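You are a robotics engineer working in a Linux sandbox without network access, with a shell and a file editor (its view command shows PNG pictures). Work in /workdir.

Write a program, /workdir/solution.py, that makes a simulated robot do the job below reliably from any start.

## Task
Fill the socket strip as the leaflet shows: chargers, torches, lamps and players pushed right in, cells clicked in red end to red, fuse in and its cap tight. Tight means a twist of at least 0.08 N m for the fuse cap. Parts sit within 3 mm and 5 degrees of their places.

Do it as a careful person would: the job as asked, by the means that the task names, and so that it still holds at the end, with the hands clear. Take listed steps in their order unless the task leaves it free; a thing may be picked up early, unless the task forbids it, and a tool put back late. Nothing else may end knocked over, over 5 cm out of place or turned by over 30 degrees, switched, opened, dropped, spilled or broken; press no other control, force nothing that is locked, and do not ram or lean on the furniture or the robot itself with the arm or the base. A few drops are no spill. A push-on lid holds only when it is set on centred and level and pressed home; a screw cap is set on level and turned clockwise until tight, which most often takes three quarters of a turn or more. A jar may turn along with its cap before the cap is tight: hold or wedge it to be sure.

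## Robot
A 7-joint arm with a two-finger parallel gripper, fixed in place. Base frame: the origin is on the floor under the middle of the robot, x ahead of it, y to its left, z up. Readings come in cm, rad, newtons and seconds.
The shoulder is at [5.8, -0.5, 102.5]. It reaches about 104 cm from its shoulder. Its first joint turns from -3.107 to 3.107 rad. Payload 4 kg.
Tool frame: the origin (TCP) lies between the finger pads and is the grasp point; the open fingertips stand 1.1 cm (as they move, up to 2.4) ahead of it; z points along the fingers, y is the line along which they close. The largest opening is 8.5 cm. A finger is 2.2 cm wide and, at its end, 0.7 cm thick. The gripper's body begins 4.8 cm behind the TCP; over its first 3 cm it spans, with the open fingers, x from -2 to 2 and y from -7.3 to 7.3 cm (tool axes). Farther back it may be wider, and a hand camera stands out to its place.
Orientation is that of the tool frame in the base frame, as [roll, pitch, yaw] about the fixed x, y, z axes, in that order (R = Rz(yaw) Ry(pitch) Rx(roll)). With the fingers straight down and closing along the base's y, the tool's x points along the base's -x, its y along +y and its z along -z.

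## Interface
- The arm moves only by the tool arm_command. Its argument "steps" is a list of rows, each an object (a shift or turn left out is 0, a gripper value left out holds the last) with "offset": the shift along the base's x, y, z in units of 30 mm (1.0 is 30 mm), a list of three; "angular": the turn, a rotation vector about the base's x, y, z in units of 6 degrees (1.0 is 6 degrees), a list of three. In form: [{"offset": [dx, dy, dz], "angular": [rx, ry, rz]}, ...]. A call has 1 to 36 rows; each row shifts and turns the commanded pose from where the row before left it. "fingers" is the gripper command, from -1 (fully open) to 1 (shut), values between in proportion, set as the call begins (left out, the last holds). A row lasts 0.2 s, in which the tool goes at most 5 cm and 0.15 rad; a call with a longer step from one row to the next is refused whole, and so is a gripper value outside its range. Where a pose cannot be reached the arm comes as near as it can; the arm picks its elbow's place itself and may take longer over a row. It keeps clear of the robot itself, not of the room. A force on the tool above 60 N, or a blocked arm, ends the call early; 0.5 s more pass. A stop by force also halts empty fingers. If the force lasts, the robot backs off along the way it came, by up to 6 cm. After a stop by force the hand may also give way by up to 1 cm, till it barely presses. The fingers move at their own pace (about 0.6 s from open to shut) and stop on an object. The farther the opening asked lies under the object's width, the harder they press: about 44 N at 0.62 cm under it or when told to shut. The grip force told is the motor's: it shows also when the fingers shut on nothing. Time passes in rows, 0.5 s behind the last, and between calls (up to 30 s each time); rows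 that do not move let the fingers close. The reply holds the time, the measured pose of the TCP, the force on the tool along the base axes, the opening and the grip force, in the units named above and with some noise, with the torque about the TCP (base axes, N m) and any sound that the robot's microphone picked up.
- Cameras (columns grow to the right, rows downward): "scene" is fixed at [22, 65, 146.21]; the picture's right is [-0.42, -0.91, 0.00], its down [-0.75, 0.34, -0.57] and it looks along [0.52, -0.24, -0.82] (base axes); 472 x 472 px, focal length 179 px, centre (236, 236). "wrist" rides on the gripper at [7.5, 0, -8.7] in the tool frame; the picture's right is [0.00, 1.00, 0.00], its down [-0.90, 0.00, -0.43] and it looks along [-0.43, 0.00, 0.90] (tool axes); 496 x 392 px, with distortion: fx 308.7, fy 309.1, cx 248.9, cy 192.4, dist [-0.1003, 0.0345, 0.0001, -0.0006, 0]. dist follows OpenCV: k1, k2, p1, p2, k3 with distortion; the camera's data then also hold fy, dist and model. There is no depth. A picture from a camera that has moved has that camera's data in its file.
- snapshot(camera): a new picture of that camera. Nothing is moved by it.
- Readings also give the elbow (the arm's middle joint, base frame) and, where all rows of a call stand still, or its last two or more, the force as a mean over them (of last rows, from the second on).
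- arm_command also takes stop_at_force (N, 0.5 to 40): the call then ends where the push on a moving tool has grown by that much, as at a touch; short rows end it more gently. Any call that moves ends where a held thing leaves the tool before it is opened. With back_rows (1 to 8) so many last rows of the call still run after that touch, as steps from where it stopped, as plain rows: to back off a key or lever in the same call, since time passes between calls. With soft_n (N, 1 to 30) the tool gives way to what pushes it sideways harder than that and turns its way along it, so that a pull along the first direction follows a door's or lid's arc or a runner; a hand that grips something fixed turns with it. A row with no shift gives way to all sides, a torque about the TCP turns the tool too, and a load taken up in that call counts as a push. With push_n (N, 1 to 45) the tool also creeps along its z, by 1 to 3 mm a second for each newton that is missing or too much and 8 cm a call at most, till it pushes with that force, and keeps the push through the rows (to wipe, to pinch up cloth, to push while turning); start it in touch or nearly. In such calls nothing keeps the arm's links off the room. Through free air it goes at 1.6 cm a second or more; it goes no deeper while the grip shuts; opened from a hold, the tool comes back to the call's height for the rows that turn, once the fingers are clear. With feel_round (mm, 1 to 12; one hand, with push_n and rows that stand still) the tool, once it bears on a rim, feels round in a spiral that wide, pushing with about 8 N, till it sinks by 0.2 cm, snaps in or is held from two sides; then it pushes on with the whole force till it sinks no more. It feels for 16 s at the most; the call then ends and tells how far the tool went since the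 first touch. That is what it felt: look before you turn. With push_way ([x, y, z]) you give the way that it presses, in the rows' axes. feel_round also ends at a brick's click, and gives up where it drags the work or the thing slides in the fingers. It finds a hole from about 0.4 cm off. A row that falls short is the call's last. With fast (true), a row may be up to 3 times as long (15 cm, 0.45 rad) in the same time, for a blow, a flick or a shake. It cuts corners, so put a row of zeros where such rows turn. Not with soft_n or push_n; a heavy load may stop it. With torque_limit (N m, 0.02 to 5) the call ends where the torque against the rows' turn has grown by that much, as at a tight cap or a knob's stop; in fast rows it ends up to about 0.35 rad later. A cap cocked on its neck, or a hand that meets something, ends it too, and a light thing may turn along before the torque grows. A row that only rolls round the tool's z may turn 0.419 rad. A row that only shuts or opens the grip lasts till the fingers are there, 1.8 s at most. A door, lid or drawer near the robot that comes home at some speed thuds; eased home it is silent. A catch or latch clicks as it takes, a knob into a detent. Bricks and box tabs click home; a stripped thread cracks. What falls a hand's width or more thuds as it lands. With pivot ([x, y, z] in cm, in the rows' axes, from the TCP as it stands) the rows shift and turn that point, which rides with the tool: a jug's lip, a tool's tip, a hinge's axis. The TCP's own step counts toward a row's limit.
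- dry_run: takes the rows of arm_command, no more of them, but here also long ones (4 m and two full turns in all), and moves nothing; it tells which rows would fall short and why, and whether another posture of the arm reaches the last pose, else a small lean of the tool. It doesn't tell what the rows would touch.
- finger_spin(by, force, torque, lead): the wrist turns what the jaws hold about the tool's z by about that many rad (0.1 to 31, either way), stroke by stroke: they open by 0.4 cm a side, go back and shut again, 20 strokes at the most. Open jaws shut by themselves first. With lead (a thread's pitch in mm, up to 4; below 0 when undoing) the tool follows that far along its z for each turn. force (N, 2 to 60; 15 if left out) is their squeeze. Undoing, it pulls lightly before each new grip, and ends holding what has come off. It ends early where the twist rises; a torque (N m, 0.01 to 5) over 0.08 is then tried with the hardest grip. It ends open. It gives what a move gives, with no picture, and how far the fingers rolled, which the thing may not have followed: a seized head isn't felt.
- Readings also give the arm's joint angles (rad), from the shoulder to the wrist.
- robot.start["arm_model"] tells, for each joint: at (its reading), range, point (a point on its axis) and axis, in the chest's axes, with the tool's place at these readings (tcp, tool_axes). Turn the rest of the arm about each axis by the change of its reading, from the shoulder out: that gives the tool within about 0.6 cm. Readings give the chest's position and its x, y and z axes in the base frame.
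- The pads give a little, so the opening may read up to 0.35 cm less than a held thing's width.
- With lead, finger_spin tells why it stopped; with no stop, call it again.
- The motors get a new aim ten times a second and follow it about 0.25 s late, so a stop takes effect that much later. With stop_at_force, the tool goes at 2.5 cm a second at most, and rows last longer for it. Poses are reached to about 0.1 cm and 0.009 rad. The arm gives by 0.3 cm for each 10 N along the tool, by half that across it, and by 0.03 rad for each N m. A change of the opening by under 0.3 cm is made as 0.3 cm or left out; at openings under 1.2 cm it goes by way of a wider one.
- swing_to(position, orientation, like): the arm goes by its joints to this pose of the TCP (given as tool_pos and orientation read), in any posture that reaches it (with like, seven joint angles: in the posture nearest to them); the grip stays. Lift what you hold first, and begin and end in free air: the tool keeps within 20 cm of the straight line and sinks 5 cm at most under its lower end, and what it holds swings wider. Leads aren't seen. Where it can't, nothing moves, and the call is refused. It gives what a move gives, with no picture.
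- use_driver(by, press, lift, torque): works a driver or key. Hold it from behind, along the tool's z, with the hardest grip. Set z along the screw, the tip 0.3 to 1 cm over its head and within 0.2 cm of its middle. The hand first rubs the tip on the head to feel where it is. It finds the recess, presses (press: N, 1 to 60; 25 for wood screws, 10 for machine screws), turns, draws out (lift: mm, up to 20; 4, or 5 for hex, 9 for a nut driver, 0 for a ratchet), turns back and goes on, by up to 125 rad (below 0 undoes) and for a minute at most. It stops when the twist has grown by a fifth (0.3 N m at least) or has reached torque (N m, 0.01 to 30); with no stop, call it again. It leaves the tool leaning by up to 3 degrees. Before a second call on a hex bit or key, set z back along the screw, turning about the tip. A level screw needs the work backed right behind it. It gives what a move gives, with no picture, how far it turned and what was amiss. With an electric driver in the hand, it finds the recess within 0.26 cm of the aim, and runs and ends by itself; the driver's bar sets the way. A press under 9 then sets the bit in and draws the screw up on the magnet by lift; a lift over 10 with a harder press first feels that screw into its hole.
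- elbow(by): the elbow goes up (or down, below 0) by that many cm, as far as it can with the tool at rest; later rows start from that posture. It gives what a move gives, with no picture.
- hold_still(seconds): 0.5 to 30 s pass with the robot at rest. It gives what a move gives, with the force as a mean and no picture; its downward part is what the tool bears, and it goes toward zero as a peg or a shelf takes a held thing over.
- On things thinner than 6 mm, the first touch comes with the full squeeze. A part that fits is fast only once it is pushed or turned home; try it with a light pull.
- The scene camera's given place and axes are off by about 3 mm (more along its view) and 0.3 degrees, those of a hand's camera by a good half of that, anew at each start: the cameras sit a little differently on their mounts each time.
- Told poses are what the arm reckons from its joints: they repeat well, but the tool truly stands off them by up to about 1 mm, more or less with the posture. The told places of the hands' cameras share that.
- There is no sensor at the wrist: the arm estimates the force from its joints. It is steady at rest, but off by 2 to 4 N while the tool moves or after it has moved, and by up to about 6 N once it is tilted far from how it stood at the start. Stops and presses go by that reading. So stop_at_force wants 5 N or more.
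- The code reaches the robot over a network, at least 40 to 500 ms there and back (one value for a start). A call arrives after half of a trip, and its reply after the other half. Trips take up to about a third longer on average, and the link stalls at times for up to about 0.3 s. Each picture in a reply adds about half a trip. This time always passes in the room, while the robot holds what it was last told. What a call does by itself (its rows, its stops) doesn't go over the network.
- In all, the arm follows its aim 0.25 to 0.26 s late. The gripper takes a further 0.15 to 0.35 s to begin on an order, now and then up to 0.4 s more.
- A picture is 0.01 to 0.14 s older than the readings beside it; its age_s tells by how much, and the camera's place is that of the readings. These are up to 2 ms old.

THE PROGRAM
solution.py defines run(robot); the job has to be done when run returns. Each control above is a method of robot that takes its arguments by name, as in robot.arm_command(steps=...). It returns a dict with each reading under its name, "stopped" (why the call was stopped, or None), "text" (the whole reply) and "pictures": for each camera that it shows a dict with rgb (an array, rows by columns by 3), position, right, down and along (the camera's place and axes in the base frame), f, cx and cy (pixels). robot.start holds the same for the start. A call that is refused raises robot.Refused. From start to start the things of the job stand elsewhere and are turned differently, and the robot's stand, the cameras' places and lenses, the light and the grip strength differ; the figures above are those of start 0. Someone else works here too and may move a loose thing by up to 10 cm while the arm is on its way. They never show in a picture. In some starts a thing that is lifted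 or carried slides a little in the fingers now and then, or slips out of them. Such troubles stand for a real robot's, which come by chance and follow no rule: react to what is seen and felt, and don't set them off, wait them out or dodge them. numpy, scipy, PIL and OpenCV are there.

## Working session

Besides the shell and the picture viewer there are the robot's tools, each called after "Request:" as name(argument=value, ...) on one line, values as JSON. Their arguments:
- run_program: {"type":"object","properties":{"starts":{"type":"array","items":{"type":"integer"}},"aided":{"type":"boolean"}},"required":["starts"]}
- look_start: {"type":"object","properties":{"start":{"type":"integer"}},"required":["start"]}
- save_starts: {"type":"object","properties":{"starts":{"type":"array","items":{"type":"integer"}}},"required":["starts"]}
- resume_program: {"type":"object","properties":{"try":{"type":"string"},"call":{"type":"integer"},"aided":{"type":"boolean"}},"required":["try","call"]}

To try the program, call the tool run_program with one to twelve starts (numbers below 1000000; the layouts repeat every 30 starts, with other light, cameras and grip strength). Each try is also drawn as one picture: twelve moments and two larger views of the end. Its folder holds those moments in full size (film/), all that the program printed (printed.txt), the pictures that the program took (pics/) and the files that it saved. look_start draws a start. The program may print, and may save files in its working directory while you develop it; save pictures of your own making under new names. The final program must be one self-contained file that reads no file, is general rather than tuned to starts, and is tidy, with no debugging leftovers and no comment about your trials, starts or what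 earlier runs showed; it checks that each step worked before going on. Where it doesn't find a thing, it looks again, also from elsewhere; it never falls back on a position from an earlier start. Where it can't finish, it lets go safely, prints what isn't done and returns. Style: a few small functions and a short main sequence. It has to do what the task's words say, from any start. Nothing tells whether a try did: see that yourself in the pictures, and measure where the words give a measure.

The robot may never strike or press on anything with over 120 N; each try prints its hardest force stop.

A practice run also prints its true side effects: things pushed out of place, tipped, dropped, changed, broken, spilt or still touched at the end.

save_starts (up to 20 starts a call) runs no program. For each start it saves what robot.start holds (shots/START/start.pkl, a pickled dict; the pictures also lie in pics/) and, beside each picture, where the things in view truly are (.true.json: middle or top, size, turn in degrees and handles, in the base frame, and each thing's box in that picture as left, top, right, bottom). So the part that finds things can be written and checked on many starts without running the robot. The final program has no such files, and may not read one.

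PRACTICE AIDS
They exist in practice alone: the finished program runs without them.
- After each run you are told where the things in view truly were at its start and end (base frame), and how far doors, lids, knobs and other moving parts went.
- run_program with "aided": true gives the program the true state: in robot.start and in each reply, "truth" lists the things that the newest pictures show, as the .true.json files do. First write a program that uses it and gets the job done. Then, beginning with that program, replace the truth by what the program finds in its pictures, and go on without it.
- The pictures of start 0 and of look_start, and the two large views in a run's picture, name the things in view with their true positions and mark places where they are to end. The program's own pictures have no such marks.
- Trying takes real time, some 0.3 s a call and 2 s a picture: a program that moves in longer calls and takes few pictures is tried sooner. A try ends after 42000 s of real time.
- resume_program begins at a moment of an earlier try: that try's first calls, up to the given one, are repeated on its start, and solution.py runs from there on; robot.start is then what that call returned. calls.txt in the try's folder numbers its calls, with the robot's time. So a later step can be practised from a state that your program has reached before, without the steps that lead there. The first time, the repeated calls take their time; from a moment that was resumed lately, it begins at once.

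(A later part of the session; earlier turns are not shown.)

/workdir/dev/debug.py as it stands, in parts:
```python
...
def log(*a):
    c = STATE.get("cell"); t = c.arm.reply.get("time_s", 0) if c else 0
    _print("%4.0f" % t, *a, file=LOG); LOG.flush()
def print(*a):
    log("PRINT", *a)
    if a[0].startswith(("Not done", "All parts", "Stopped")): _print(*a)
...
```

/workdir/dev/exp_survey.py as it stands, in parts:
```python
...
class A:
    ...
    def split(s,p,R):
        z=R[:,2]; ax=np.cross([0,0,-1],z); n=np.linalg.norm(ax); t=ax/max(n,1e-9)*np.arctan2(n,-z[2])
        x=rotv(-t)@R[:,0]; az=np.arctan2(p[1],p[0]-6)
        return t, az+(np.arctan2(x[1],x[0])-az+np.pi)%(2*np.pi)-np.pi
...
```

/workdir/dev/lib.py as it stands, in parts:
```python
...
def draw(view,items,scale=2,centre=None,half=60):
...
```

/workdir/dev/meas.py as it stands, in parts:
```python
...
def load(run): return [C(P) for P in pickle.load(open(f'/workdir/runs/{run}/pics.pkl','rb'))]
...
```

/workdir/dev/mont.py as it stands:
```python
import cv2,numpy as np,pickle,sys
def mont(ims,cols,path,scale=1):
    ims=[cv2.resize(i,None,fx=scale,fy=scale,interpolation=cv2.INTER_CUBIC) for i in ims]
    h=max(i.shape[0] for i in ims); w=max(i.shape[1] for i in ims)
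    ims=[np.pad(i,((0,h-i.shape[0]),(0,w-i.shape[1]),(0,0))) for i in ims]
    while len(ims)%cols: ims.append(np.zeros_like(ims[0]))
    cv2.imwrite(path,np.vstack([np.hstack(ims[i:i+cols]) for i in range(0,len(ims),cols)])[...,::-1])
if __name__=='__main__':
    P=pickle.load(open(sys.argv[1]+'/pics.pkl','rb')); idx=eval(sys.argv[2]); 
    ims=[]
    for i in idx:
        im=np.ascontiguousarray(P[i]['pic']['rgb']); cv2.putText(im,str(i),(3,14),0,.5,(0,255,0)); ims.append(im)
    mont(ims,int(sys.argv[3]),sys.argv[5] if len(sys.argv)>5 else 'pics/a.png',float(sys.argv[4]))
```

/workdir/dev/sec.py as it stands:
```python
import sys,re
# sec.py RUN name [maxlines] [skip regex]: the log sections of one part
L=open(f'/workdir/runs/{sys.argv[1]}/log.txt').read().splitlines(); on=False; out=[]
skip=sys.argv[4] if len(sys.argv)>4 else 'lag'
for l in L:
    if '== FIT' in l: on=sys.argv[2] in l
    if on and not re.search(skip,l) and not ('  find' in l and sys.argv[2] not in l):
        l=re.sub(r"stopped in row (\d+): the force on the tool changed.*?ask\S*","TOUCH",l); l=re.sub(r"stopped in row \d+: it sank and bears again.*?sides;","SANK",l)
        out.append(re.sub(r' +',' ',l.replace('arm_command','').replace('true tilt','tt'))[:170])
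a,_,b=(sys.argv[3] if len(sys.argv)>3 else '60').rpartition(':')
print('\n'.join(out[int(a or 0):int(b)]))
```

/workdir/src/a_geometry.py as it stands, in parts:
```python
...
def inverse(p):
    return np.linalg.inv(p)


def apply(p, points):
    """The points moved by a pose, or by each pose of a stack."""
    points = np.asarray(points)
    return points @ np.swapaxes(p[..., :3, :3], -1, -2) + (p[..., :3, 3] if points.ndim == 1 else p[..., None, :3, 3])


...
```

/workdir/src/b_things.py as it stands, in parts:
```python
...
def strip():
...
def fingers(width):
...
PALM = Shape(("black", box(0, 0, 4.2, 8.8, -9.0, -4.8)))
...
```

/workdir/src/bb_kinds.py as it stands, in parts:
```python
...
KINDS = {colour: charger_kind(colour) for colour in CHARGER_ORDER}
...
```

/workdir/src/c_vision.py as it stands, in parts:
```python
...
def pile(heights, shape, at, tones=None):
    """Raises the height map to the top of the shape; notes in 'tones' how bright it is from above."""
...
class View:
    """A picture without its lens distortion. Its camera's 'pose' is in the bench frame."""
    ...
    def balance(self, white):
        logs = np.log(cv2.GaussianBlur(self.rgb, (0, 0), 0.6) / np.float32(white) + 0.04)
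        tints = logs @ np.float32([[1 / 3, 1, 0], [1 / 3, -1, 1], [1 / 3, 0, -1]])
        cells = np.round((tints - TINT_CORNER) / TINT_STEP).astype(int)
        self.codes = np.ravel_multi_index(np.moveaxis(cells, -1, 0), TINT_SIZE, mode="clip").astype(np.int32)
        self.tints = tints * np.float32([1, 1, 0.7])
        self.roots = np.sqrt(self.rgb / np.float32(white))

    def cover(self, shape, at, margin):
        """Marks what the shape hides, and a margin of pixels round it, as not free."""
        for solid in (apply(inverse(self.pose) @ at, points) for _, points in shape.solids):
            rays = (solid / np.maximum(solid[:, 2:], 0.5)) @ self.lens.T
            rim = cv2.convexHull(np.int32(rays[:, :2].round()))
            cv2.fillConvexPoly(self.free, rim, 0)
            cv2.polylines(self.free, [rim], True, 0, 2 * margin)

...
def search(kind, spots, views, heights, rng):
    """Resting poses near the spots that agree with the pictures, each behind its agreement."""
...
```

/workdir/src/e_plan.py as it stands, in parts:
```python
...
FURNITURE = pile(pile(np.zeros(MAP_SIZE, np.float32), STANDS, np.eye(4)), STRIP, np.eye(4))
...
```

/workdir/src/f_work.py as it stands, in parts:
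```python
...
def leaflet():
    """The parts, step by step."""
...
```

Request:
resume_program(try="019_start2", call=61, aided=true)

```text
start 2: the program ran to its end; ended at 253 s after 85 calls; force stops 0; side effects: cs cap is still touched; picture: runs/022_start2/film.png
truly, at the start (base frame, cm): black usb charger middle [41.6, -44.7, 76.7], turned -135.0 degrees; red usb torch middle [43.7, -24.8, 73.8], turned -118.0 degrees; green usb lamp middle [55.9, -18.4, 77.7], turned -135.0 degrees; teal cell charger middle [27.0, -59.3, 76.9], turned -135.0 degrees; rechargeable cell middle [30.6, -46.9, 74.9], turned -135.0 degrees; rechargeable cell middle [27.4, -43.6, 74.9], turned 45.0 degrees; white usb charger middle [63.0, -27.4, 75.4], turned 110.0 degrees; blue usb player middle [41.7, -32.5, 76.9], turned -135.0 degrees; yellow usb torch middle [54.4, -25.3, 73.8], turned -126.0 degrees; purple cell charger middle [49.0, -37.3, 76.9], turned -135.0 degrees; rechargeable cell middle [24.5, -52.7, 74.9], turned 45.0 degrees; rechargeable cell middle [21.5, -49.8, 74.9], turned -135.0 degrees; grey usb charger middle [34.2, -52.0, 76.7], turned -135.0 degrees; pink usb player middle [38.2, -36.1, 76.9], turned -135.0 degrees; orange usb lamp middle [48.8, -25.4, 77.7], turned -135.0 degrees; fuse cap middle [24.8, -74.2, 74.1], turned -90.0 degrees
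truly, at the end (base frame, cm): black usb charger middle [41.6, -44.7, 76.7], turned -135.0 degrees; red usb torch middle [43.7, -24.8, 73.8], turned -118.0 degrees; green usb lamp middle [55.9, -18.4, 77.7], turned -135.0 degrees; teal cell charger middle [27.0, -59.3, 76.9], turned -135.0 degrees; rechargeable cell middle [30.6, -46.9, 74.9], turned -135.0 degrees; rechargeable cell middle [27.4, -43.6, 74.9], turned 45.0 degrees; white usb charger middle [63.0, -27.4, 75.4], turned 110.0 degrees; blue usb player middle [41.7, -32.5, 76.9], turned -135.0 degrees; yellow usb torch middle [54.4, -25.3, 73.8], turned -126.0 degrees; purple cell charger middle [49.0, -37.3, 76.9], turned -135.0 degrees; rechargeable cell middle [24.5, -52.7, 74.9], turned 45.0 degrees; rechargeable cell middle [21.5, -49.8, 74.9], turned -135.0 degrees; grey usb charger middle [34.2, -52.0, 76.7], turned -135.0 degrees; pink usb player middle [38.2, -36.1, 76.9], turned -135.0 degrees; orange usb lamp middle [48.8, -25.4, 77.7], turned -135.0 degrees; fuse cap middle [64.3, -35.5, 78.7], turned 0.0 degrees
0.6 0 [0.55 0.18 1.27] F[ 1. -3. 11.] | [0.51 0.24 1.28] F[ 2. -3. 14.] | [0.48 0.28 1.27] F[ 1. -4. 18.] 
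0.3 0 [ 0.28 -0.16 -0.12] F[-0.  1. -3.] | [ 0.23 -0.12 -0.13] F[-1.  0. -0.] | [ 0.11 -0.04 -0.36] F[-2. -1.  0.] 
-0.3 0 [-0.32 -0.19  0.15] F[-4. -0. -1.] | [-0.31 -0.13 -0.06] F[-4. -1.  1.] | [-0.31 -0.12 -0.06] F[-3. -2.  4.] 
-0.15 0 [-0.13  0.11  0.27] F[3. 2. 0.] | [-0.11  0.11  0.05] F[ 4.  2. -0.] | [-0.12  0.15 -0.07] F[3. 3. 2.] 
0.15 0 [0.15 0.   0.43] F[2. 0. 2.] | [ 0.16 -0.01  0.09] F[0. 1. 1.] | [ 0.16  0.03 -0.07] F[0. 0. 3.] 
0 -0.3 [-0.04 -0.28  0.31] F[-1. -0. -1.] | [-0.01 -0.25 -0.03] F[ 0. -2. -1.] | [-0.01 -0.21 -0.09] F[-0. -2.  3.] 
0 0.3 [-0.01  0.33  0.33] F[-1. -2.  1.] | [0.   0.32 0.08] F[-1. -2.  2.] | [-0.03  0.35 -0.05] F[-1. -1.  5.] 
0 0 [-0.01  0.05  0.34] F[ 1. -1.  2.] | [-0.01 -0.    0.03] F[1. 0. 1.] | [-0.01  0.02 -0.1 ] F[-1. -1.  4.] 
4 [-0.01  0.03 -0.1 ] [-0.08 -0.11 -0.16] F [ 1. -1.  4.] w 2.57  None 242.8
at [-22.34   9.52   5.28] tilt 0 err [ 0.1  -0.05 -0.33] true tilt 0
6 [-0.01  0.03 -0.1 ] [-0.08 -0.11 -0.16] F [ 1. -1.  6.] w 2.57  None 244.7
at [-22.34   9.52   5.28] tilt 0 err [ 0.1  -0.05 -0.33] true tilt 0
8 [-0.01  0.03 -0.1 ] [-0.08 -0.11 -0.16] F [ 1. -3.  8.] w 2.57  None 246.7
at [-22.34   9.52   5.28] tilt 0 err [ 0.1  -0.05 -0.33] true tilt 0
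12 [-0.01  0.03 -0.1 ] [-0.08 -0.11 -0.16] F [ 2. -4. 12.] w 2.57  None 248.7
at [-22.34   9.52   5.28] tilt 0 err [ 0.1  -0.05 -0.33] true tilt 0
16 [-0.01  0.03 -0.1 ] [-0.08 -0.11 -0.16] F [ 2. -6. 16.] w 2.57  None 250.8
at [-22.34   9.52   5.28] tilt 0 err [ 0.1  -0.05 -0.33] true tilt 1
2 [-0.01  0.03 -0.1 ] [-0.08 -0.11 -0.16] F [0. 0. 2.] w 2.57  None 252.7
at [-22.34   9.52   5.28] tilt 0 err [ 0.1  -0.05 -0.33] true tilt 1
```

```bash
cd /workdir
for s in 2 6 8; do python dev/sec.py 019_start$s "red torch" 9; done; python dev/sec.py 019_start8 "yellow torch" 12;  ls runs/019_start2/pics | head -4
```

```text
1968 == FIT red torch #728
1975 find red torch 0.69 at [-15.49 -12.56 0.81] tilt 85 err [-0.03 0.01 0.1 ] tt 85 views [149, 150]
1975 PRINT red torch: there is no way to take it
1979 == SURVEY #735
2003 find red torch 0.70 at [-15.48 -12.56 0.78] tilt 86 err [-0.02 0.01 0.07] tt 85 views [157, 158]
2146 == FIT red torch #800
2152 find red torch 0.69 at [-15.5 -12.55 0.78] tilt 85 err [-0.04 0.02 0.07] tt 85 views [168, 169]
2152 PRINT red torch: there is no way to take it
2156 == SURVEY #807
1040 == FIT red torch #468
1046 find red torch 0.65 at [-14.15 -12.83 1.12] tilt 95 err [-0.07 0.22 0.54] tt 85 views [106, 107]
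1046 plan [-12.32 -13.37 3.07] lean 46 slant -9 yaw 1 w 1.2 -> goal 1.1s
1058 #477 z 3.43 F [0.9, 0.2, 3.3] Tz 0.29 w 2.03 TOUCH 
1061 #478 z 3.42 F [0.5, 0.4, 1.9] Tz 0.33 w 2.03 TOUCH 
1062 PRINT red torch: the fingers met something on their way down
1067 == SURVEY #481
1093 find red torch 0.68 at [-14.26 -12.81 1.21] tilt 90 err [-0.25 0.16 0.63] tt 85 views [115, 116]
1093 == FIT red torch #497
 858 == FIT red torch #394
 864 find red torch 0.67 at [-15.95 -4.74 1.04] tilt 89 err [-0.1 -0.05 0.36] tt 85 views [86, 87]
 864 plan [-15.92 -4.32 2.52] lean 2 slant 1 yaw 81 w 6.9 -> [ 34.2 0.95 1.05 69.28 69.28 -69.28] 1.4s
 877 PRINT red torch: the fingers closed to 5.98 cm, not 6.9 cm
 882 == SURVEY #407
 905 find red torch 0.69 at [-16.32 -4.61 0.91] tilt 83 err [-0.04 -0.06 0.23] tt 85 views [95, 96]
 905 == FIT red torch #423
 916 find red torch 0.63 at [-16.45 -4.51 1.29] tilt 93 err [-0.18 0.04 0.61] tt 85 views [97, 98]
 916 PRINT red torch: there is no way to take it
1349 == FIT yellow torch #659
1355 find yellow torch 0.32 views [187, 188]
1355 == SURVEY #663
1379 find yellow torch 0.34 views [195, 196]
1379 == SURVEY #679
1408 find yellow torch 0.33 views [203, 204]
1408 == SURVEY #695
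1435 find yellow torch 0.33 views [211, 212]
1435 PRINT yellow torch: it was not found
1439 == SURVEY #714
1466 find yellow torch 0.37 at [4.04 6.59 9.81] tilt 16 err [27.67 15.09 5.82] tt 0 views [219, 220]
1466 == FIT yellow torch #730
000_scene.json
000_scene.png
000_wrist.json
000_wrist.png
```

```bash
cd /workdir && cat >> dev/lib.py <<'E'
import os
def meta(run): return pickle.load(open(f'/workdir/runs/{run}/meta.pkl','rb'))
def view_of(run,n,M=None):
    M=M or meta(run); m=M[n]; fs=sorted(glob.glob(f'/workdir/runs/{run}/pics/*_wrist.png'),key=lambda f:int(os.path.basename(f).split('_')[0]))
    f=fs[n+1]; pic=json.load(open(f[:-3]+'json')); pic['rgb']=cv2.imread(f)[...,::-1]; v=View(pic); v.pose,v.tool,v.told=m['pose'],m['tool'],m['told']
    for s in (fingers(round(m['width'],1)),PALM): v.cover(s,v.tool,4)
    v.balance(m['white']); return v
def parts_of(m):
    P=[p for s in leaflet() for p in s]
    for p,(n,at,done) in zip(P,m['parts']): p.pose,p.done=at,done
    return {p.name:p for p in P}
def ground_of(P,*without):
    h=FURNITURE.copy()
    for p in P.values():
        if p.pose is not None and p.name not in without: pile(h,p.kind.shape,p.pose)
    return h
def truth_at(m,key):
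    t=[t for t in m['truth'] if key in t['name']][0]; return apply(inverse(m['bench']),t['centre']),t['tilt'],(t['yaw']-np.degrees(np.arctan2(m['bench'][1,0],m['bench'][0,0]))+180)%360-180
E
ls runs/019_start2/pics | sed -n '5,8p'; ls runs/019_start2/pics | wc -l; head -c 600 runs/019_start2/pics/001_wrist.json; cat > /tmp/v.py <<'E'
exec(open('/workdir/dev/lib.py').read())
ims=[]
for run,name,ns in (('019_start2','red torch',(149,150)),('019_start6','red torch',(106,107)),('019_start8','red torch',(86,87)),('019_start8','yellow torch',(187,188))):
    M=meta(run); p=parts_of(M[ns[1]+1])[name]; c=truth_at(M[ns[1]],name.split()[0]+' usb')[0]
    for n in ns: ims.append(draw(view_of(run,n,M),[(p.kind.shape,p.pose)],2,c,90))
mont(ims,4,'pics/a.png')
E
python /tmp/v.py
```

```text
003_wrist.json
003_wrist.png
005_wrist.json
005_wrist.png
718head: cannot open 'runs/019_start2/pics/001_wrist.json' for reading: No such file or directory
```

View /workdir/pics/a.png

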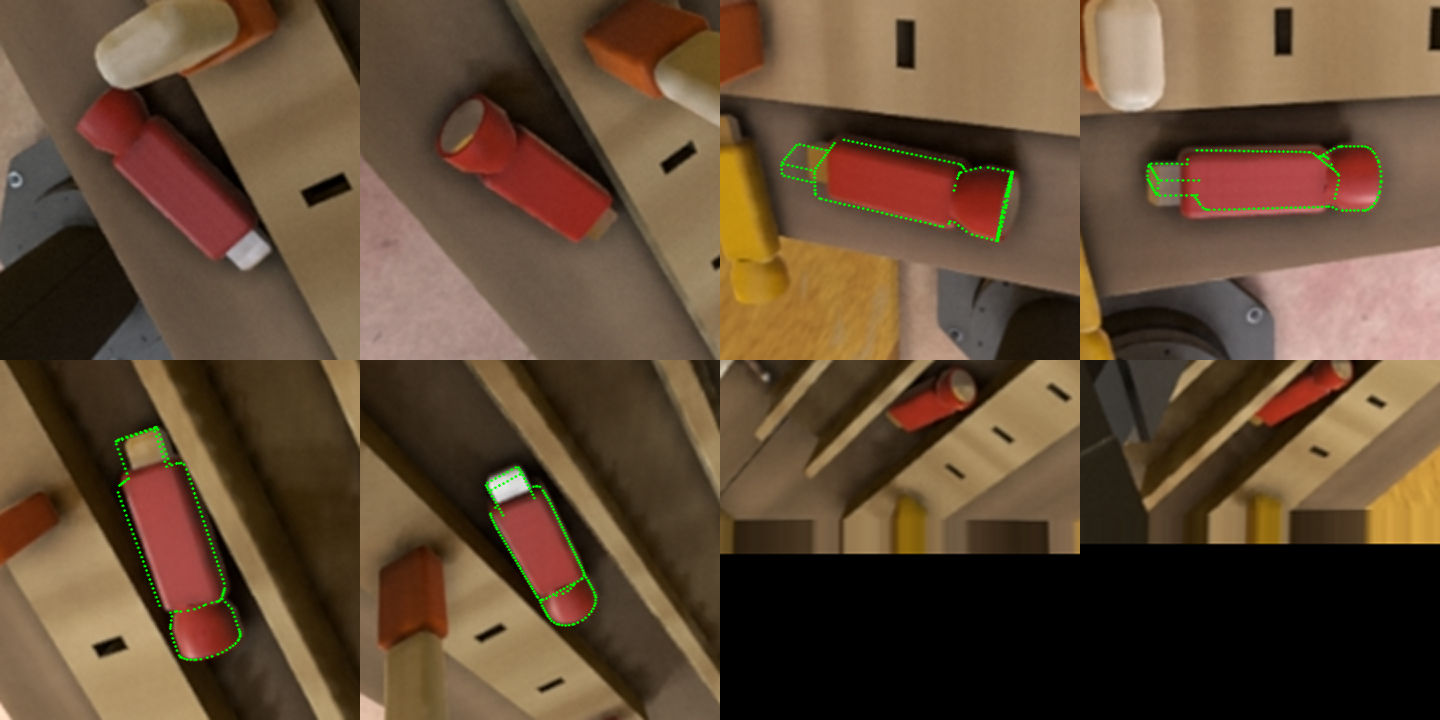

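```bash
cd /workdir && python dev/sec.py 019_start2 "yellow torch" 70 "lag|SURVEY|FIT" | tail -52 | cut -c1-140; grep -n "swing\|reach" runs/019_start[2368]/log.txt | cut -c1-250 | sed 's/runs.019_//; s/arm_command//; s/out of reach, approached as far as the arm can//' | grep -v "swing True.*lean 0\|: *[0-9] \|: *1[0-9] " | head -14
```

```text
3069 find yellow torch 0.39 at [-20.96 -4.31 1. ] tilt 87 err [0.01 0.05 0.29] tt 85 views [313, 314]
3069 plan [-20.89 -4.65 2.22] lean 4 slant -3 yaw 93 w 6.9 -> [ 34.2 0.95 1.05 69.28 69.28 -69.28] 1.2s
3090 hold 0.54 moved [ 0.18 0.01 0.18 0.21 12.51 -0.3 ] w 6.86 at [34.07 -1.39 2.82] tilt 90 err [-0.05 -0.01 0.09] tt 87 view 316
3092 hold 0.58 moved [-0.04 0. 0.04 0.2 0.09 -0.39] w 6.86 at [34.38 -1.34 3. ] tilt 90 err [ 0.04 -0.03 0.07] tt 88 view 317
3093 put [34.4 -1.32 2.61] lean 13 slant 1 yaw 179
3106 find yellow torch 0.67 at [34.28 -1.12 0.95] tilt 89 err [-0.06 0.04 0.23] tt 85 views [318, 319]
3106 plan [34.36 -5.15 2.7 ] lean 59 slant 0 yaw 92 w 2.1 -> goal 1.3s
3129 hold 0.29 moved [ -0.87 0. -0.36 -0.07 -37.59 0.02] w 2.11 at [ 4.83 9.54 13.83] tilt 37 err [ 0.4 -0.15 0.71] tt 5 view 321
3132 hold 0.42 moved [ 0.56 0.01 0.27 -0.28 26.93 0.08] w 2.11 at [ 3.86 9.54 12.93] tilt 27 err [-0.08 -0.08 0.31] tt 29 view 322
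3135 hold 0.33 moved [-0.41 0.01 0.24 -0.05 -9.13 0.07] w 2.08 at [ 4.74 9.52 12.94] tilt 9 err [ 0.17 -0.02 0.12] tt 1 view 323
3137 put [ 3.5 9.51 14.6 ] lean 10 slant -0 yaw -180
3138 #1278 z 15.50 F [0.7, -3.0, -2.3] Tz -0.21 w 2.08 TOUCH 
3141 #1279 z 15.18 F [-5.1, -1.5, 5.4] Tz 0.05 w 2.08 {'went': [0.41, 0.07, -0.33]}
3158 PRINT yellow torch: it did not click in
3161 hold 0.33 moved [-0.54 -0.01 -0.16 0.12 12.39 -0.09] w 2.08 at [ 4.66 9.66 12.38] tilt 13 err [1. 0.04 0.16] tt 17 view 324
3161 PRINT yellow torch: it cannot be put there as it is held
3163 PRINT yellow torch: it cannot be put there as it is held
3164 PRINT yellow torch: it cannot be put there as it is held
3170 hold 0.45 moved [ 0.64 -0.01 1.11 0.19 14.2 -0.16] w 2.08 at [-18.94 -8.33 4.89] tilt 14 err [ 0.83 0.06 -0.92] tt 4 view 325
3180 hold 0.49 moved [ 0. -0.01 -0. 0.1 -0.1 -0.14] w 2.08 at [-18.82 -8.39 6.28] tilt 0 err [-1.03 0.01 -0.64] tt 10 view 326
3182 put [-15.36 -8.5 8.55] lean 37 slant 0 yaw -0
3196 find yellow torch 0.57 at [-15.97 -7.81 2.53] tilt 87 err [-0.03 0.02 0.22] tt 85 views [327, 328]
3222 find yellow torch 0.52 at [-16.03 -7.72 2.67] tilt 89 err [-0.08 0.11 0.36] tt 85 views [335, 336]
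3233 find yellow torch 0.54 at [-15.95 -7.92 2.36] tilt 86 err [-0.01 -0.09 0.04] tt 85 views [337, 338]
3233 plan [-12.65 -7.01 4.73] lean 36 slant -1 yaw 17 w 2.1 -> [-28.61 -8.5 1.9 0. 0. 0. ] 1.2s
3249 #1328 z 12.50 F [-1.6, -0.7, -6.1] Tz 0.03 w 2.08 stopped in row 22: the arm was blocked (forearm on something outside); {'the forearm 
3255 PRINT yellow torch: the arm was stopped on its way (stopped in row 22: the arm was blocked (forearm on something outside); the commande
3256 #1330 z 13.80 F [-0.9, -1.2, -6.2] Tz -0.07 w 2.08 stopped in row 3: the arm was blocked (forearm on something outside); {'the forearm 
3257 PRINT yellow torch: the arm was stopped on its way (stopped in row 3: the arm was blocked (forearm on something outside); the commanded
3257 #1331 z 15.79 F [-2.9, -0.4, -3.0] Tz 0.09 w 2.08 {'the forearm leant on something, up to 5 N': ''}
3258 #1332 z 15.19 F [-0.4, 0.0, -4.6] Tz -0.05 w 2.08 stopped in row 3: the arm was blocked; the commanded pose is now the m {'the forearm 
3261 PRINT yellow torch: the arm was stopped on its way (stopped in row 3: the arm was blocked; the commanded pose is now the measured one)
3261 #1333 z 15.20 F [-0.6, 0.0, -4.3] Tz -0.05 w 3.04 {'hardest press of base, trunk or arm so far': '70 N'}
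3262 #1334 z 19.21 F [-0.8, -0.8, -5.6] Tz -0.15 w 3.04 {'hardest press of base, trunk or arm so far': '70 N'}
3264 #1335 z 19.20 F [-0.8, -0.7, -5.6] Tz -0.14 w 8.51 {'hardest press of base, trunk or arm so far': '70 N'}
3265 #1336 z 25.26 F [-2.1, -1.7, -4.1] Tz 0.11 w 8.51 {'hardest press of base, trunk or arm so far': '70 N'}
3268 #1338 z 25.75 F [-1.3, -2.1, -2.7] Tz -0.06 w 8.51 {'hardest press of base, trunk or arm so far': '70 N'}
3271 #1340 z 25.56 F [-3.1, -1.3, -4.3] Tz 0.13 w 8.51 {'hardest press of base, trunk or arm so far': '70 N'}
3274 #1342 z 25.63 F [-0.9, -2.3, -4.3] Tz 0.13 w 8.51 {'hardest press of base, trunk or arm so far': '70 N'}
3277 #1344 z 25.49 F [-0.9, -1.4, -5.0] Tz 0.03 w 8.51 {'hardest press of base, trunk or arm so far': '70 N'}
3280 #1346 z 25.64 F [-1.6, -1.4, -3.9] Tz 0.0 w 8.51 {'hardest press of base, trunk or arm so far': '70 N'}
3283 #1348 z 25.87 F [-1.5, -1.0, -2.7] Tz 0.01 w 8.51 {'hardest press of base, trunk or arm so far': '70 N'}
3285 #1350 z 25.71 F [-1.4, -1.0, -2.8] Tz -0.16 w 8.51 {'out of reach, approached as far as the arm can': 'row 4 (row 4: joint 7 at its end
3288 #1351 z 30.03 F [-1.5, -2.1, -3.5] Tz 0.05 w 8.51 {'hardest press of base, trunk or arm so far': '70 N'}
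3290 #1352 swing_to z 30.04 F [-1.9, -3.2, -4.7] Tz 0.08 w 8.51 {'hardest press of base, trunk or arm so far': '70 N'}
3301 swing True [12. -5. 30.] lean 10 slant 0 yaw 90 [-1.791, 1.154, -1.932, 1.377, -1.819, -1.752, 2.644] -> [-1.168, 0.473, -0.003, 1.3, -
3301 #1353 z 25.79 F [0.8, -1.9, -3.3] Tz -0.2 w 8.51 {'hardest press of base, trunk or arm so far': '70 N'}
3304 find yellow torch 0.61 at [-30.57 -4.05 0.79] tilt 85 err [0.01 0.02 0.08] tt 85 views [346, 347]
3304 #1355 z 8.83 F [0.7, -2.1, -3.0] Tz -0.02 w 8.51 {'hardest press of base, trunk or arm so far': '70 N'}
3314 #1357 z 9.22 F [-1.1, -1.4, -2.5] Tz -0.12 w 8.51 {'hardest press of base, trunk or arm so far': '70 N'}
3317 find yellow torch 0.67 at [-30.57 -4.08 0.79] tilt 85 err [ 0.02 -0.01 0.08] tt 85 views [348, 349]
3317 plan [-30.58 -3.98 2.67] lean 5 slant -2 yaw -132 w 2.0 -> [ 34.2 0.95 1.05 69.28 69.28 -69.28] 1.3s
start2/log.txt:754:3285       #1350  z 25.71 F [-1.4, -1.0, -2.8] Tz -0.16 w 8.51  {'': 'row 4 (row 4: joint 7 at its end (1 is at the shoulder); short by 1.2 cm and 0.017 rad)', 'hard
start2/log.txt:756:3290       #1352 swing_to z 30.04 F [-1.9, -3.2, -4.7] Tz 0.08 w 8.51  {'hardest press of base, trunk or arm so far': '70 N'}
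start2/log.txt:757:3301   swing True [12. -5. 30.] lean 10 slant 0 yaw 90 [-1.791, 1.154, -1.932, 1.377, -1.819, -1.752, 2.644] -> [-1.168, 0.473, -0.003, 1.3, -0.07, 1.208, 0.398]
start3/log.txt:702:3400       #1388  z 11.29 F [-0.3, 3.8, 1.1] Tz 0.78 w 2.16 stopped in row 3: the force on the tool passed its limit at 60 N (the  {'': 'row 3 (row 3: joint 4 at its
start3/log.txt:776:3756       #1547  z 19.72 F [0.9, -1.7, 0.3] Tz 0.15 w 2.07  {'': 'row 5 (row 5: joint 7 at its end (1 is at the shoulder); short by 0.1 cm and 0.087 rad)'}
start3/log.txt:778:3763       #1550  z 27.66 F [-1.1, -0.3, -0.1] Tz 0.16 w 2.07  {'': 'row 4 (row 4: joint 6, 7 at its end (1 is at the shoulder); short by 0.4 cm and 0.017 rad)'}
start3/log.txt:780:3769       #1553  z 30.94 F [-1.0, -0.3, 0.6] Tz 0.08 w 2.07  {'': 'row 1 (row 1: joint 6, 7 at its end (1 is at the shoulder); short by 0.5 cm and 0.017 rad)'}
start3/log.txt:782:3773       #1556  z 30.54 F [1.0, -0.3, -0.1] Tz 0.08 w 2.07  {'': 'row 2 (row 2: joint 6, 7 at its end (1 is at the shoulder); short by 1.9 cm and 0.052 rad)'}
start3/log.txt:785:3777       #1559  z 30.65 F [0.2, 0.5, -0.2] Tz 0.08 w 2.92  {'': 'row 2 (row 2: joint 6, 7 at its end (1 is at the shoulder); short by 0.8 cm and 0.0 rad)'}
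start3/log.txt:787:3780       #1561  z 27.55 F [0.9, -1.1, 0.0] Tz 0.06 w 8.49  {'': "row 13 (row 13: the arm would meet the robot's body; short by 1.0 cm and 0.035 rad)"}
start3/log.txt:788:3798   swing True [-12.  -5.  30.] lean 20 slant 0 yaw 90 [1.724, 1.016, 1.906, 1.534, 1.92, -1.733, -2.665] -> [0.986, 0.305, -0.023, 1.607, 0.112, 0.89, -0.272]
start6/log.txt:545:2331       #1094  z 25.31 F [-0.1, -0.4, 1.1] Tz 0.25 w 8.51  {'': 'row 5 (row 5: joint 7 at its end (1 is at the shoulder); short by 0.9 cm and 0.035 rad)', 'hardes
start6/log.txt:547:2336       #1096 swing_to z 30.03 F [0.2, -0.1, -1.6] Tz 0.2 w 8.51  {'hardest press of base, trunk or arm so far': '75 N'}
start6/log.txt:548:2347   swing True [12. -5. 30.] lean 14 slant 10 yaw 92 [-0.089, 1.121, -1.817, 1.239, -1.703, -1.749, 2.723] -> [0.489, 0.562, -0.031, 1.164, 0.141, 1.199, 0.253]
```

```bash
cd /workdir
cat > /tmp/v.py <<'E'
exec(open('/workdir/dev/lib.py').read())
ims=[]
import re
for run,ns in (('019_start2',(321,316,326)),('019_start3',None),('017_start1',(178,222,226))):
    M=meta(run)
    if ns is None: ns=[i for i,m in enumerate(M) if m['held'] and 'torch' in m['held']]; print(ns); ns=[ns[0],ns[3]]
    for n in ns:
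        m=M[n]; at=m['tool']@m['in_hand']; sh=KINDS[m['held'].split()[0]].shape
        ims.append(draw(view_of(run,n,M),[(sh,at)],2,apply(at,sh.middle),90))
mont(ims,4,'pics/a.png')
E
python /tmp/v.py
```

```text
[101, 102, 103, 104, 322, 360, 361, 362, 363, 364, 365, 379, 380, 381, 382, 383, 384, 398, 399, 403, 407, 408, 409, 421, 425, 429, 430, 431, 432, 433, 434, 435, 436, 437, 438, 439, 440, 441, 466, 470, 471, 472, 473, 474]
```

View /workdir/pics/a.png

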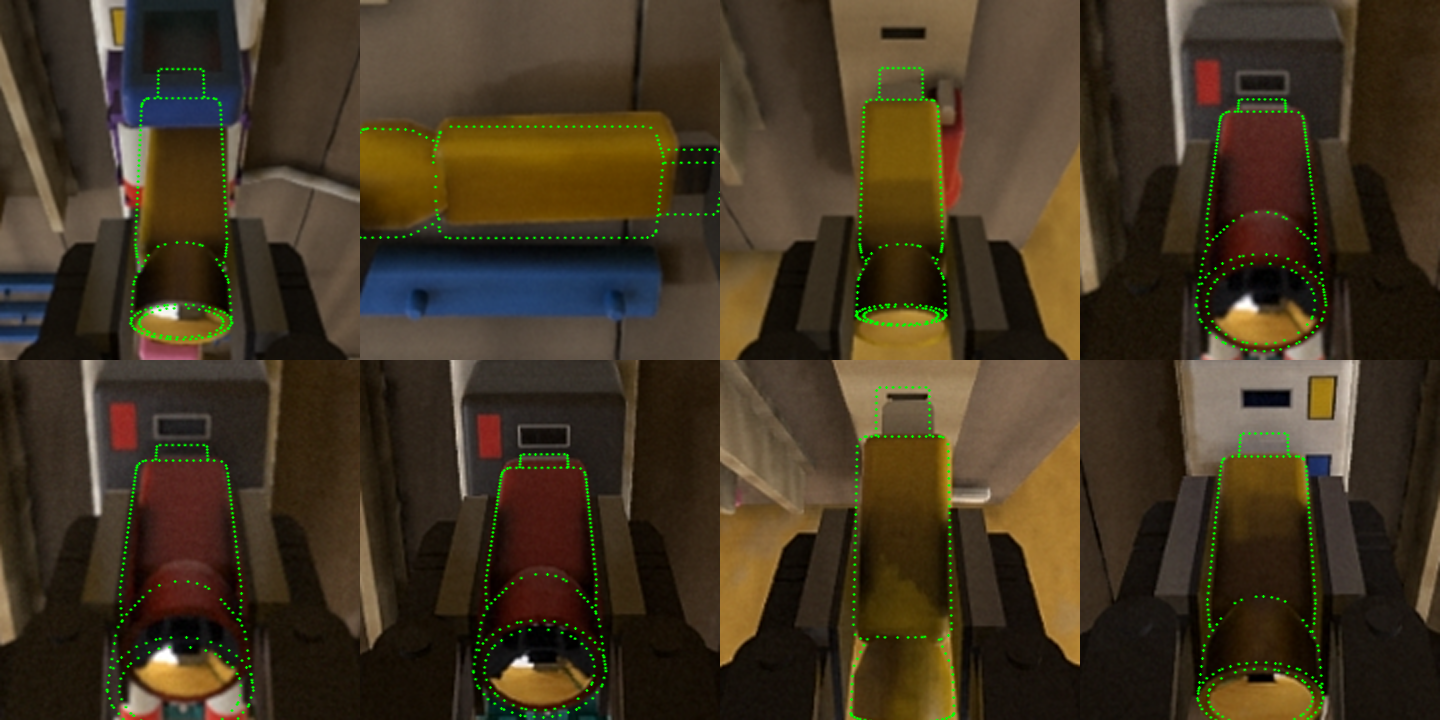

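```bash
cd /workdir && cat > dev/holds.py <<'E'
import sys,re,numpy as np
# first in-hand measurement after each pick; prints only the notable ones
n=0
for run in sys.argv[1:]:
    first=False
    for l in open(f'/workdir/runs/{run}/log.txt'):
        if '== FIT' in l: name=l.split('FIT')[1].split('#')[0].strip()
        if '  plan' in l: first=True; plan=re.search(r'lean (\d+).*w (\S+)',l).groups()
        if '  hold' in l and first:
            first=False; n+=1; v=[np.array(x.split(),float) for x in re.findall(r'\[([^\]]*)\]',l)]; t=[int(x) for x in re.findall(r'tilt (\d+)',l)]
            if len(v)>2 and (abs(v[0][:3]).max()>.15 or abs(v[0][4])>2.5 or abs(v[2]).max()>.2 or (abs(t[0]-t[1])>2 and 'cell' not in name)):
                print(run[4:],name,plan,'score',l.split()[2],'moved',v[0][[0,2,4]],'err',v[2],'tilt',t,'v',l.split()[-1])
print(n,'picks')
E
python dev/holds.py 019_start2 019_start3 019_start6 019_start8; grep -h -B3 "slipped" runs/019_start[2368]/log.txt | grep "left the\|slipped\|plan" | cut -c1-110 | sed 's/  */ /g'
```

```text
start2 fuse cap ('3', '2.6') score 0.71 moved [-0.06 -0.02 -0.04] err [0.06 0.01 0.15] tilt [0, 3] v 45
start2 fuse cap ('10', '2.6') score 0.64 moved [-0.01  0.01 -0.04] err [-0.01 -0.04  0.08] tilt [0, 3] v 77
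start2 white charger ('10', '5.2') score 0.55 moved [ 0.21  1.37 -5.68] err [-0.04 -0.03  0.16] tilt [95, 95] v 100
start2 white charger ('50', '5.2') score 0.41 moved [0.11 0.25 6.79] err [ 0.03  0.03 -0.23] tilt [7, 1] v 104
start2 cell 2 ('0', '1.4') score 0.52 moved [-0.12  0.16 -2.94] err [ 0.01 -0.02 -0.08] tilt [87, 9] v 117
start2 green lamp ('0', '2.0') score 0.47 moved [ 0.4  -0.52 -0.57] err [-0.44 -0.02  0.55] tilt [0, 0] v 137
start2 blue player ('0', '2.5') score 0.60 moved [-0.07  0.15  3.32] err [ 0.04 -0.01 -0.07] tilt [3, 0] v 144
start2 blue player ('10', '2.5') score 0.59 moved [-0.14  0.27  6.15] err [ 0.08  0.01 -0.25] tilt [6, 0] v 162
start2 pink player ('10', '1.2') score 0.64 moved [ 0.25  0.24 -7.74] err [-0.07  0.24 -0.12] tilt [8, 0] v 265
start2 yellow torch ('4', '6.9') score 0.54 moved [ 0.18  0.18 12.51] err [-0.05 -0.01  0.09] tilt [90, 87] v 316
start2 yellow torch ('59', '2.1') score 0.29 moved [ -0.87  -0.36 -37.59] err [ 0.4  -0.15  0.71] tilt [37, 5] v 321
start2 yellow torch ('60', '2.1') score 0.35 moved [-0.57  0.25 -6.78] err [ 0.28 -0.   -0.01] tilt [7, 5] v 355
start3 fuse cap ('4', '2.6') score 0.57 moved [-0.03  0.01 -0.08] err [-0.03 -0.03 -0.09] tilt [0, 4] v 22
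start3 fuse cap ('0', '2.6') score 0.58 moved [-0.24  0.29  7.06] err [ 0.11 -0.13 -0.31] tilt [7, 0] v 31
start3 red torch ('1', '2.1') score 0.36 moved [ 0.22 -0.56  4.08] err [-0.31  0.02  0.49] tilt [4, 0] v 101
start3 green lamp ('10', '2.0') score 0.38 moved [  0.87  -0.05 -15.36] err [-0.92  0.08 -0.13] tilt [16, 0] v 108
start3 green lamp ('40', '2.0') score 0.21 moved [-0.2  -0.55 23.44] err [-0.38  0.04  0.5 ] tilt [23, 0] v 132
start3 green lamp ('10', '1.8') score 0.71 moved [ 0.16  0.06 -9.7 ] err [-0.09  0.2  -0.01] tilt [99, 95] v 148
start3 green lamp ('41', '1.8') score 0.56 moved [ 0.39  0.1  12.59] err [-0.11  0.02  0.07] tilt [13, 1] v 153
start3 green lamp ('40', '1.8') score 0.60 moved [ 0.07  0.19 11.61] err [-0.14  0.07 -0.14] tilt [12, 0] v 178
start3 green lamp ('30', '1.8') score 0.56 moved [  0.52  -0.09 -10.86] err [ 0.15  0.1  -0.49] tilt [11, 1] v 201
start3 green lamp ('40', '2.0') score 0.50 moved [ -0.16   0.19 -22.15] err [-0.28  0.06 -0.05] tilt [22, 0] v 220
start3 green lamp ('40', '2.0') score 0.53 moved [ -0.16   0.21 -19.99] err [-0.35  0.1  -0.12] tilt [20, 0] v 240
start3 green lamp ('39', '1.8') score 0.61 moved [1.000e-02 2.300e-01 1.119e+01] err [-0.22  0.02 -0.23] tilt [11, 1] v 260
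start3 green lamp ('39', '1.8') score 0.59 moved [ 0.51 -0.22 12.26] err [-0.01  0.01  0.43] tilt [13, 2] v 294
start3 orange lamp ('11', '2.0') score 0.49 moved [ 0.5   0.04 -5.73] err [0.45 0.14 0.42] tilt [6, 0] v 315
start3 pink player ('9', '1.2') score 0.57 moved [  0.09   0.1  -12.47] err [-0.08  0.09 -0.46] tilt [12, 2] v 337
start3 yellow torch ('55', '2.1') score 0.26 moved [ -0.41   0.66 -22.48] err [ 0.71  0.04 -0.35] tilt [23, 1] v 360
start3 yellow torch ('57', '2.1') score 0.33 moved [ -0.79   0.44 -14.41] err [ 0.86  0.05 -0.01] tilt [14, 2] v 379
start3 yellow torch ('52', '6.9') score 0.55 moved [-0.16  0.59 22.39] err [-0.32  0.36 -0.36] tilt [90, 88] v 398
start3 yellow torch ('55', '2.1') score 0.28 moved [ -0.23   0.45 -23.12] err [ 0.43  0.03 -0.21] tilt [23, 0] v 407
start3 yellow torch ('54', '2.1') score 0.29 moved [ -0.29  -0.91 -17.82] err [-0.28  0.08  0.92] tilt [18, 3] v 429
start6 fuse ('10', '0.6') score 0.42 moved [ -0.95  -0.09 -11.32] err [-0.63 -0.81  0.  ] tilt [11, 2] v 18
start6 fuse cap ('6', '2.6') score 0.59 moved [-0.05 -0.08  0.09] err [-0.02  0.05  0.04] tilt [0, 4] v 35
start6 teal charger ('0', '6.8') score 0.65 moved [-0.02 -0.04 -0.1 ] err [0.04 0.09 0.22] tilt [90, 90] v 70
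start6 cell 1 ('1', '1.4') score 0.58 moved [-0.06 -0.12 -0.22] err [-0.12  0.07  0.21] tilt [90, 7] v 82
start6 cell 4 ('0', '1.4') score 0.55 moved [ 0.11 -0.45 -2.88] err [-0.01  0.02  0.5 ] tilt [93, 11] v 94
start6 pink player ('40', '2.5') score 0.56 moved [-0.08 -0.08 -0.02] err [-0.23  0.09  0.15] tilt [0, 0] v 205
start6 yellow torch ('46', '2.1') score 0.50 moved [-0.09  0.5  10.16] err [-0.56  0.04 -0.25] tilt [10, 1] v 229
start6 yellow torch ('20', '2.1') score 0.36 moved [ 3.800e-01  1.000e-02 -2.258e+01] err [-0.07  0.41  0.14] tilt [22, 1] v 234
start6 yellow torch ('36', '2.0') score 0.50 moved [ 0.22 -0.32 -5.63] err [0.42 0.01 0.13] tilt [6, 1] v 254
start6 yellow torch ('10', '2.1') score 0.36 moved [-0.83  0.17 -9.7 ] err [ 0.03 -0.73 -0.22] tilt [10, 1] v 259
start6 yellow torch ('10', '2.1') score 0.42 moved [ -0.3   -1.11 -21.17] err [ 0.06 -0.42  1.18] tilt [21, 1] v 284
start8 fuse ('0', '0.6') score 0.50 moved [ -0.08   0.67 -31.22] err [ 0.03 -0.07 -0.61] tilt [31, 2] v 18
start8 fuse cap ('41', '2.6') score 0.75 moved [1.900e-01 2.000e-02 2.244e+01] err [0.1  0.07 0.24] tilt [22, 2] v 23
start8 blue player ('1', '1.2') score 0.71 moved [-0.11  0.3   3.22] err [-0.   -0.09 -0.2 ] tilt [3, 1] v 81
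start8 green lamp ('0', '2.0') score 0.46 moved [ 0.24 -0.48  2.18] err [-0.28 -0.05  0.61] tilt [2, 0] v 85
start8 orange lamp ('0', '2.0') score 0.41 moved [0.06 0.04 0.28] err [-0.21 -0.05  0.14] tilt [0, 1] v 181
125 picks
3027 #1218 arm_command z 6.38 F [-0.9, -1.4, -4.1] Tz -0.09 w 5.15 stopped in row 5: the held thing left
3029 PRINT yellow torch: it slipped out of the fingers
 841 #320 arm_command z 10.72 F [1.1, -0.5, 1.0] Tz 0.01 w 0.0 stopped in row 8: the held thing left the
 843 PRINT cell 1: the arm was stopped on its way (stopped in row 8: the held thing left the tool; the command
 843 PRINT cell 1: it slipped out of the fingers
2952 #1186 arm_command z 12.78 F [-0.2, 1.8, -1.1] Tz -0.16 w 0.0 stopped in row 11: the held thing left
2955 PRINT pink player: the arm was stopped on its way (stopped in row 11: the held thing left the tool; the c
2955 PRINT pink player: it slipped out of the fingers
3142 #1266 arm_command z 5.13 F [-1.0, 1.3, -3.5] Tz -0.1 w 0.0 stopped in row 4: the held thing left th
3143 PRINT yellow torch: it slipped out of the fingers
 354 #150 arm_command z 9.34 F [-2.3, -0.7, -0.7] Tz 0.19 w 2.75 stopped in row 5: the held thing left t
 356 PRINT black charger: it slipped out of the fingers
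1734 #799 arm_command z 8.33 F [1.0, 0.0, 3.5] Tz 0.35 w 0.0 stopped in row 6: the held thing left the t
1735 PRINT yellow torch: it slipped out of the fingers
1735 PRINT yellow torch: it slipped out of the fingers
 707 PRINT cell 4: it slipped out of the fingers
 707 PRINT cell 4: it slipped out of the fingers
```

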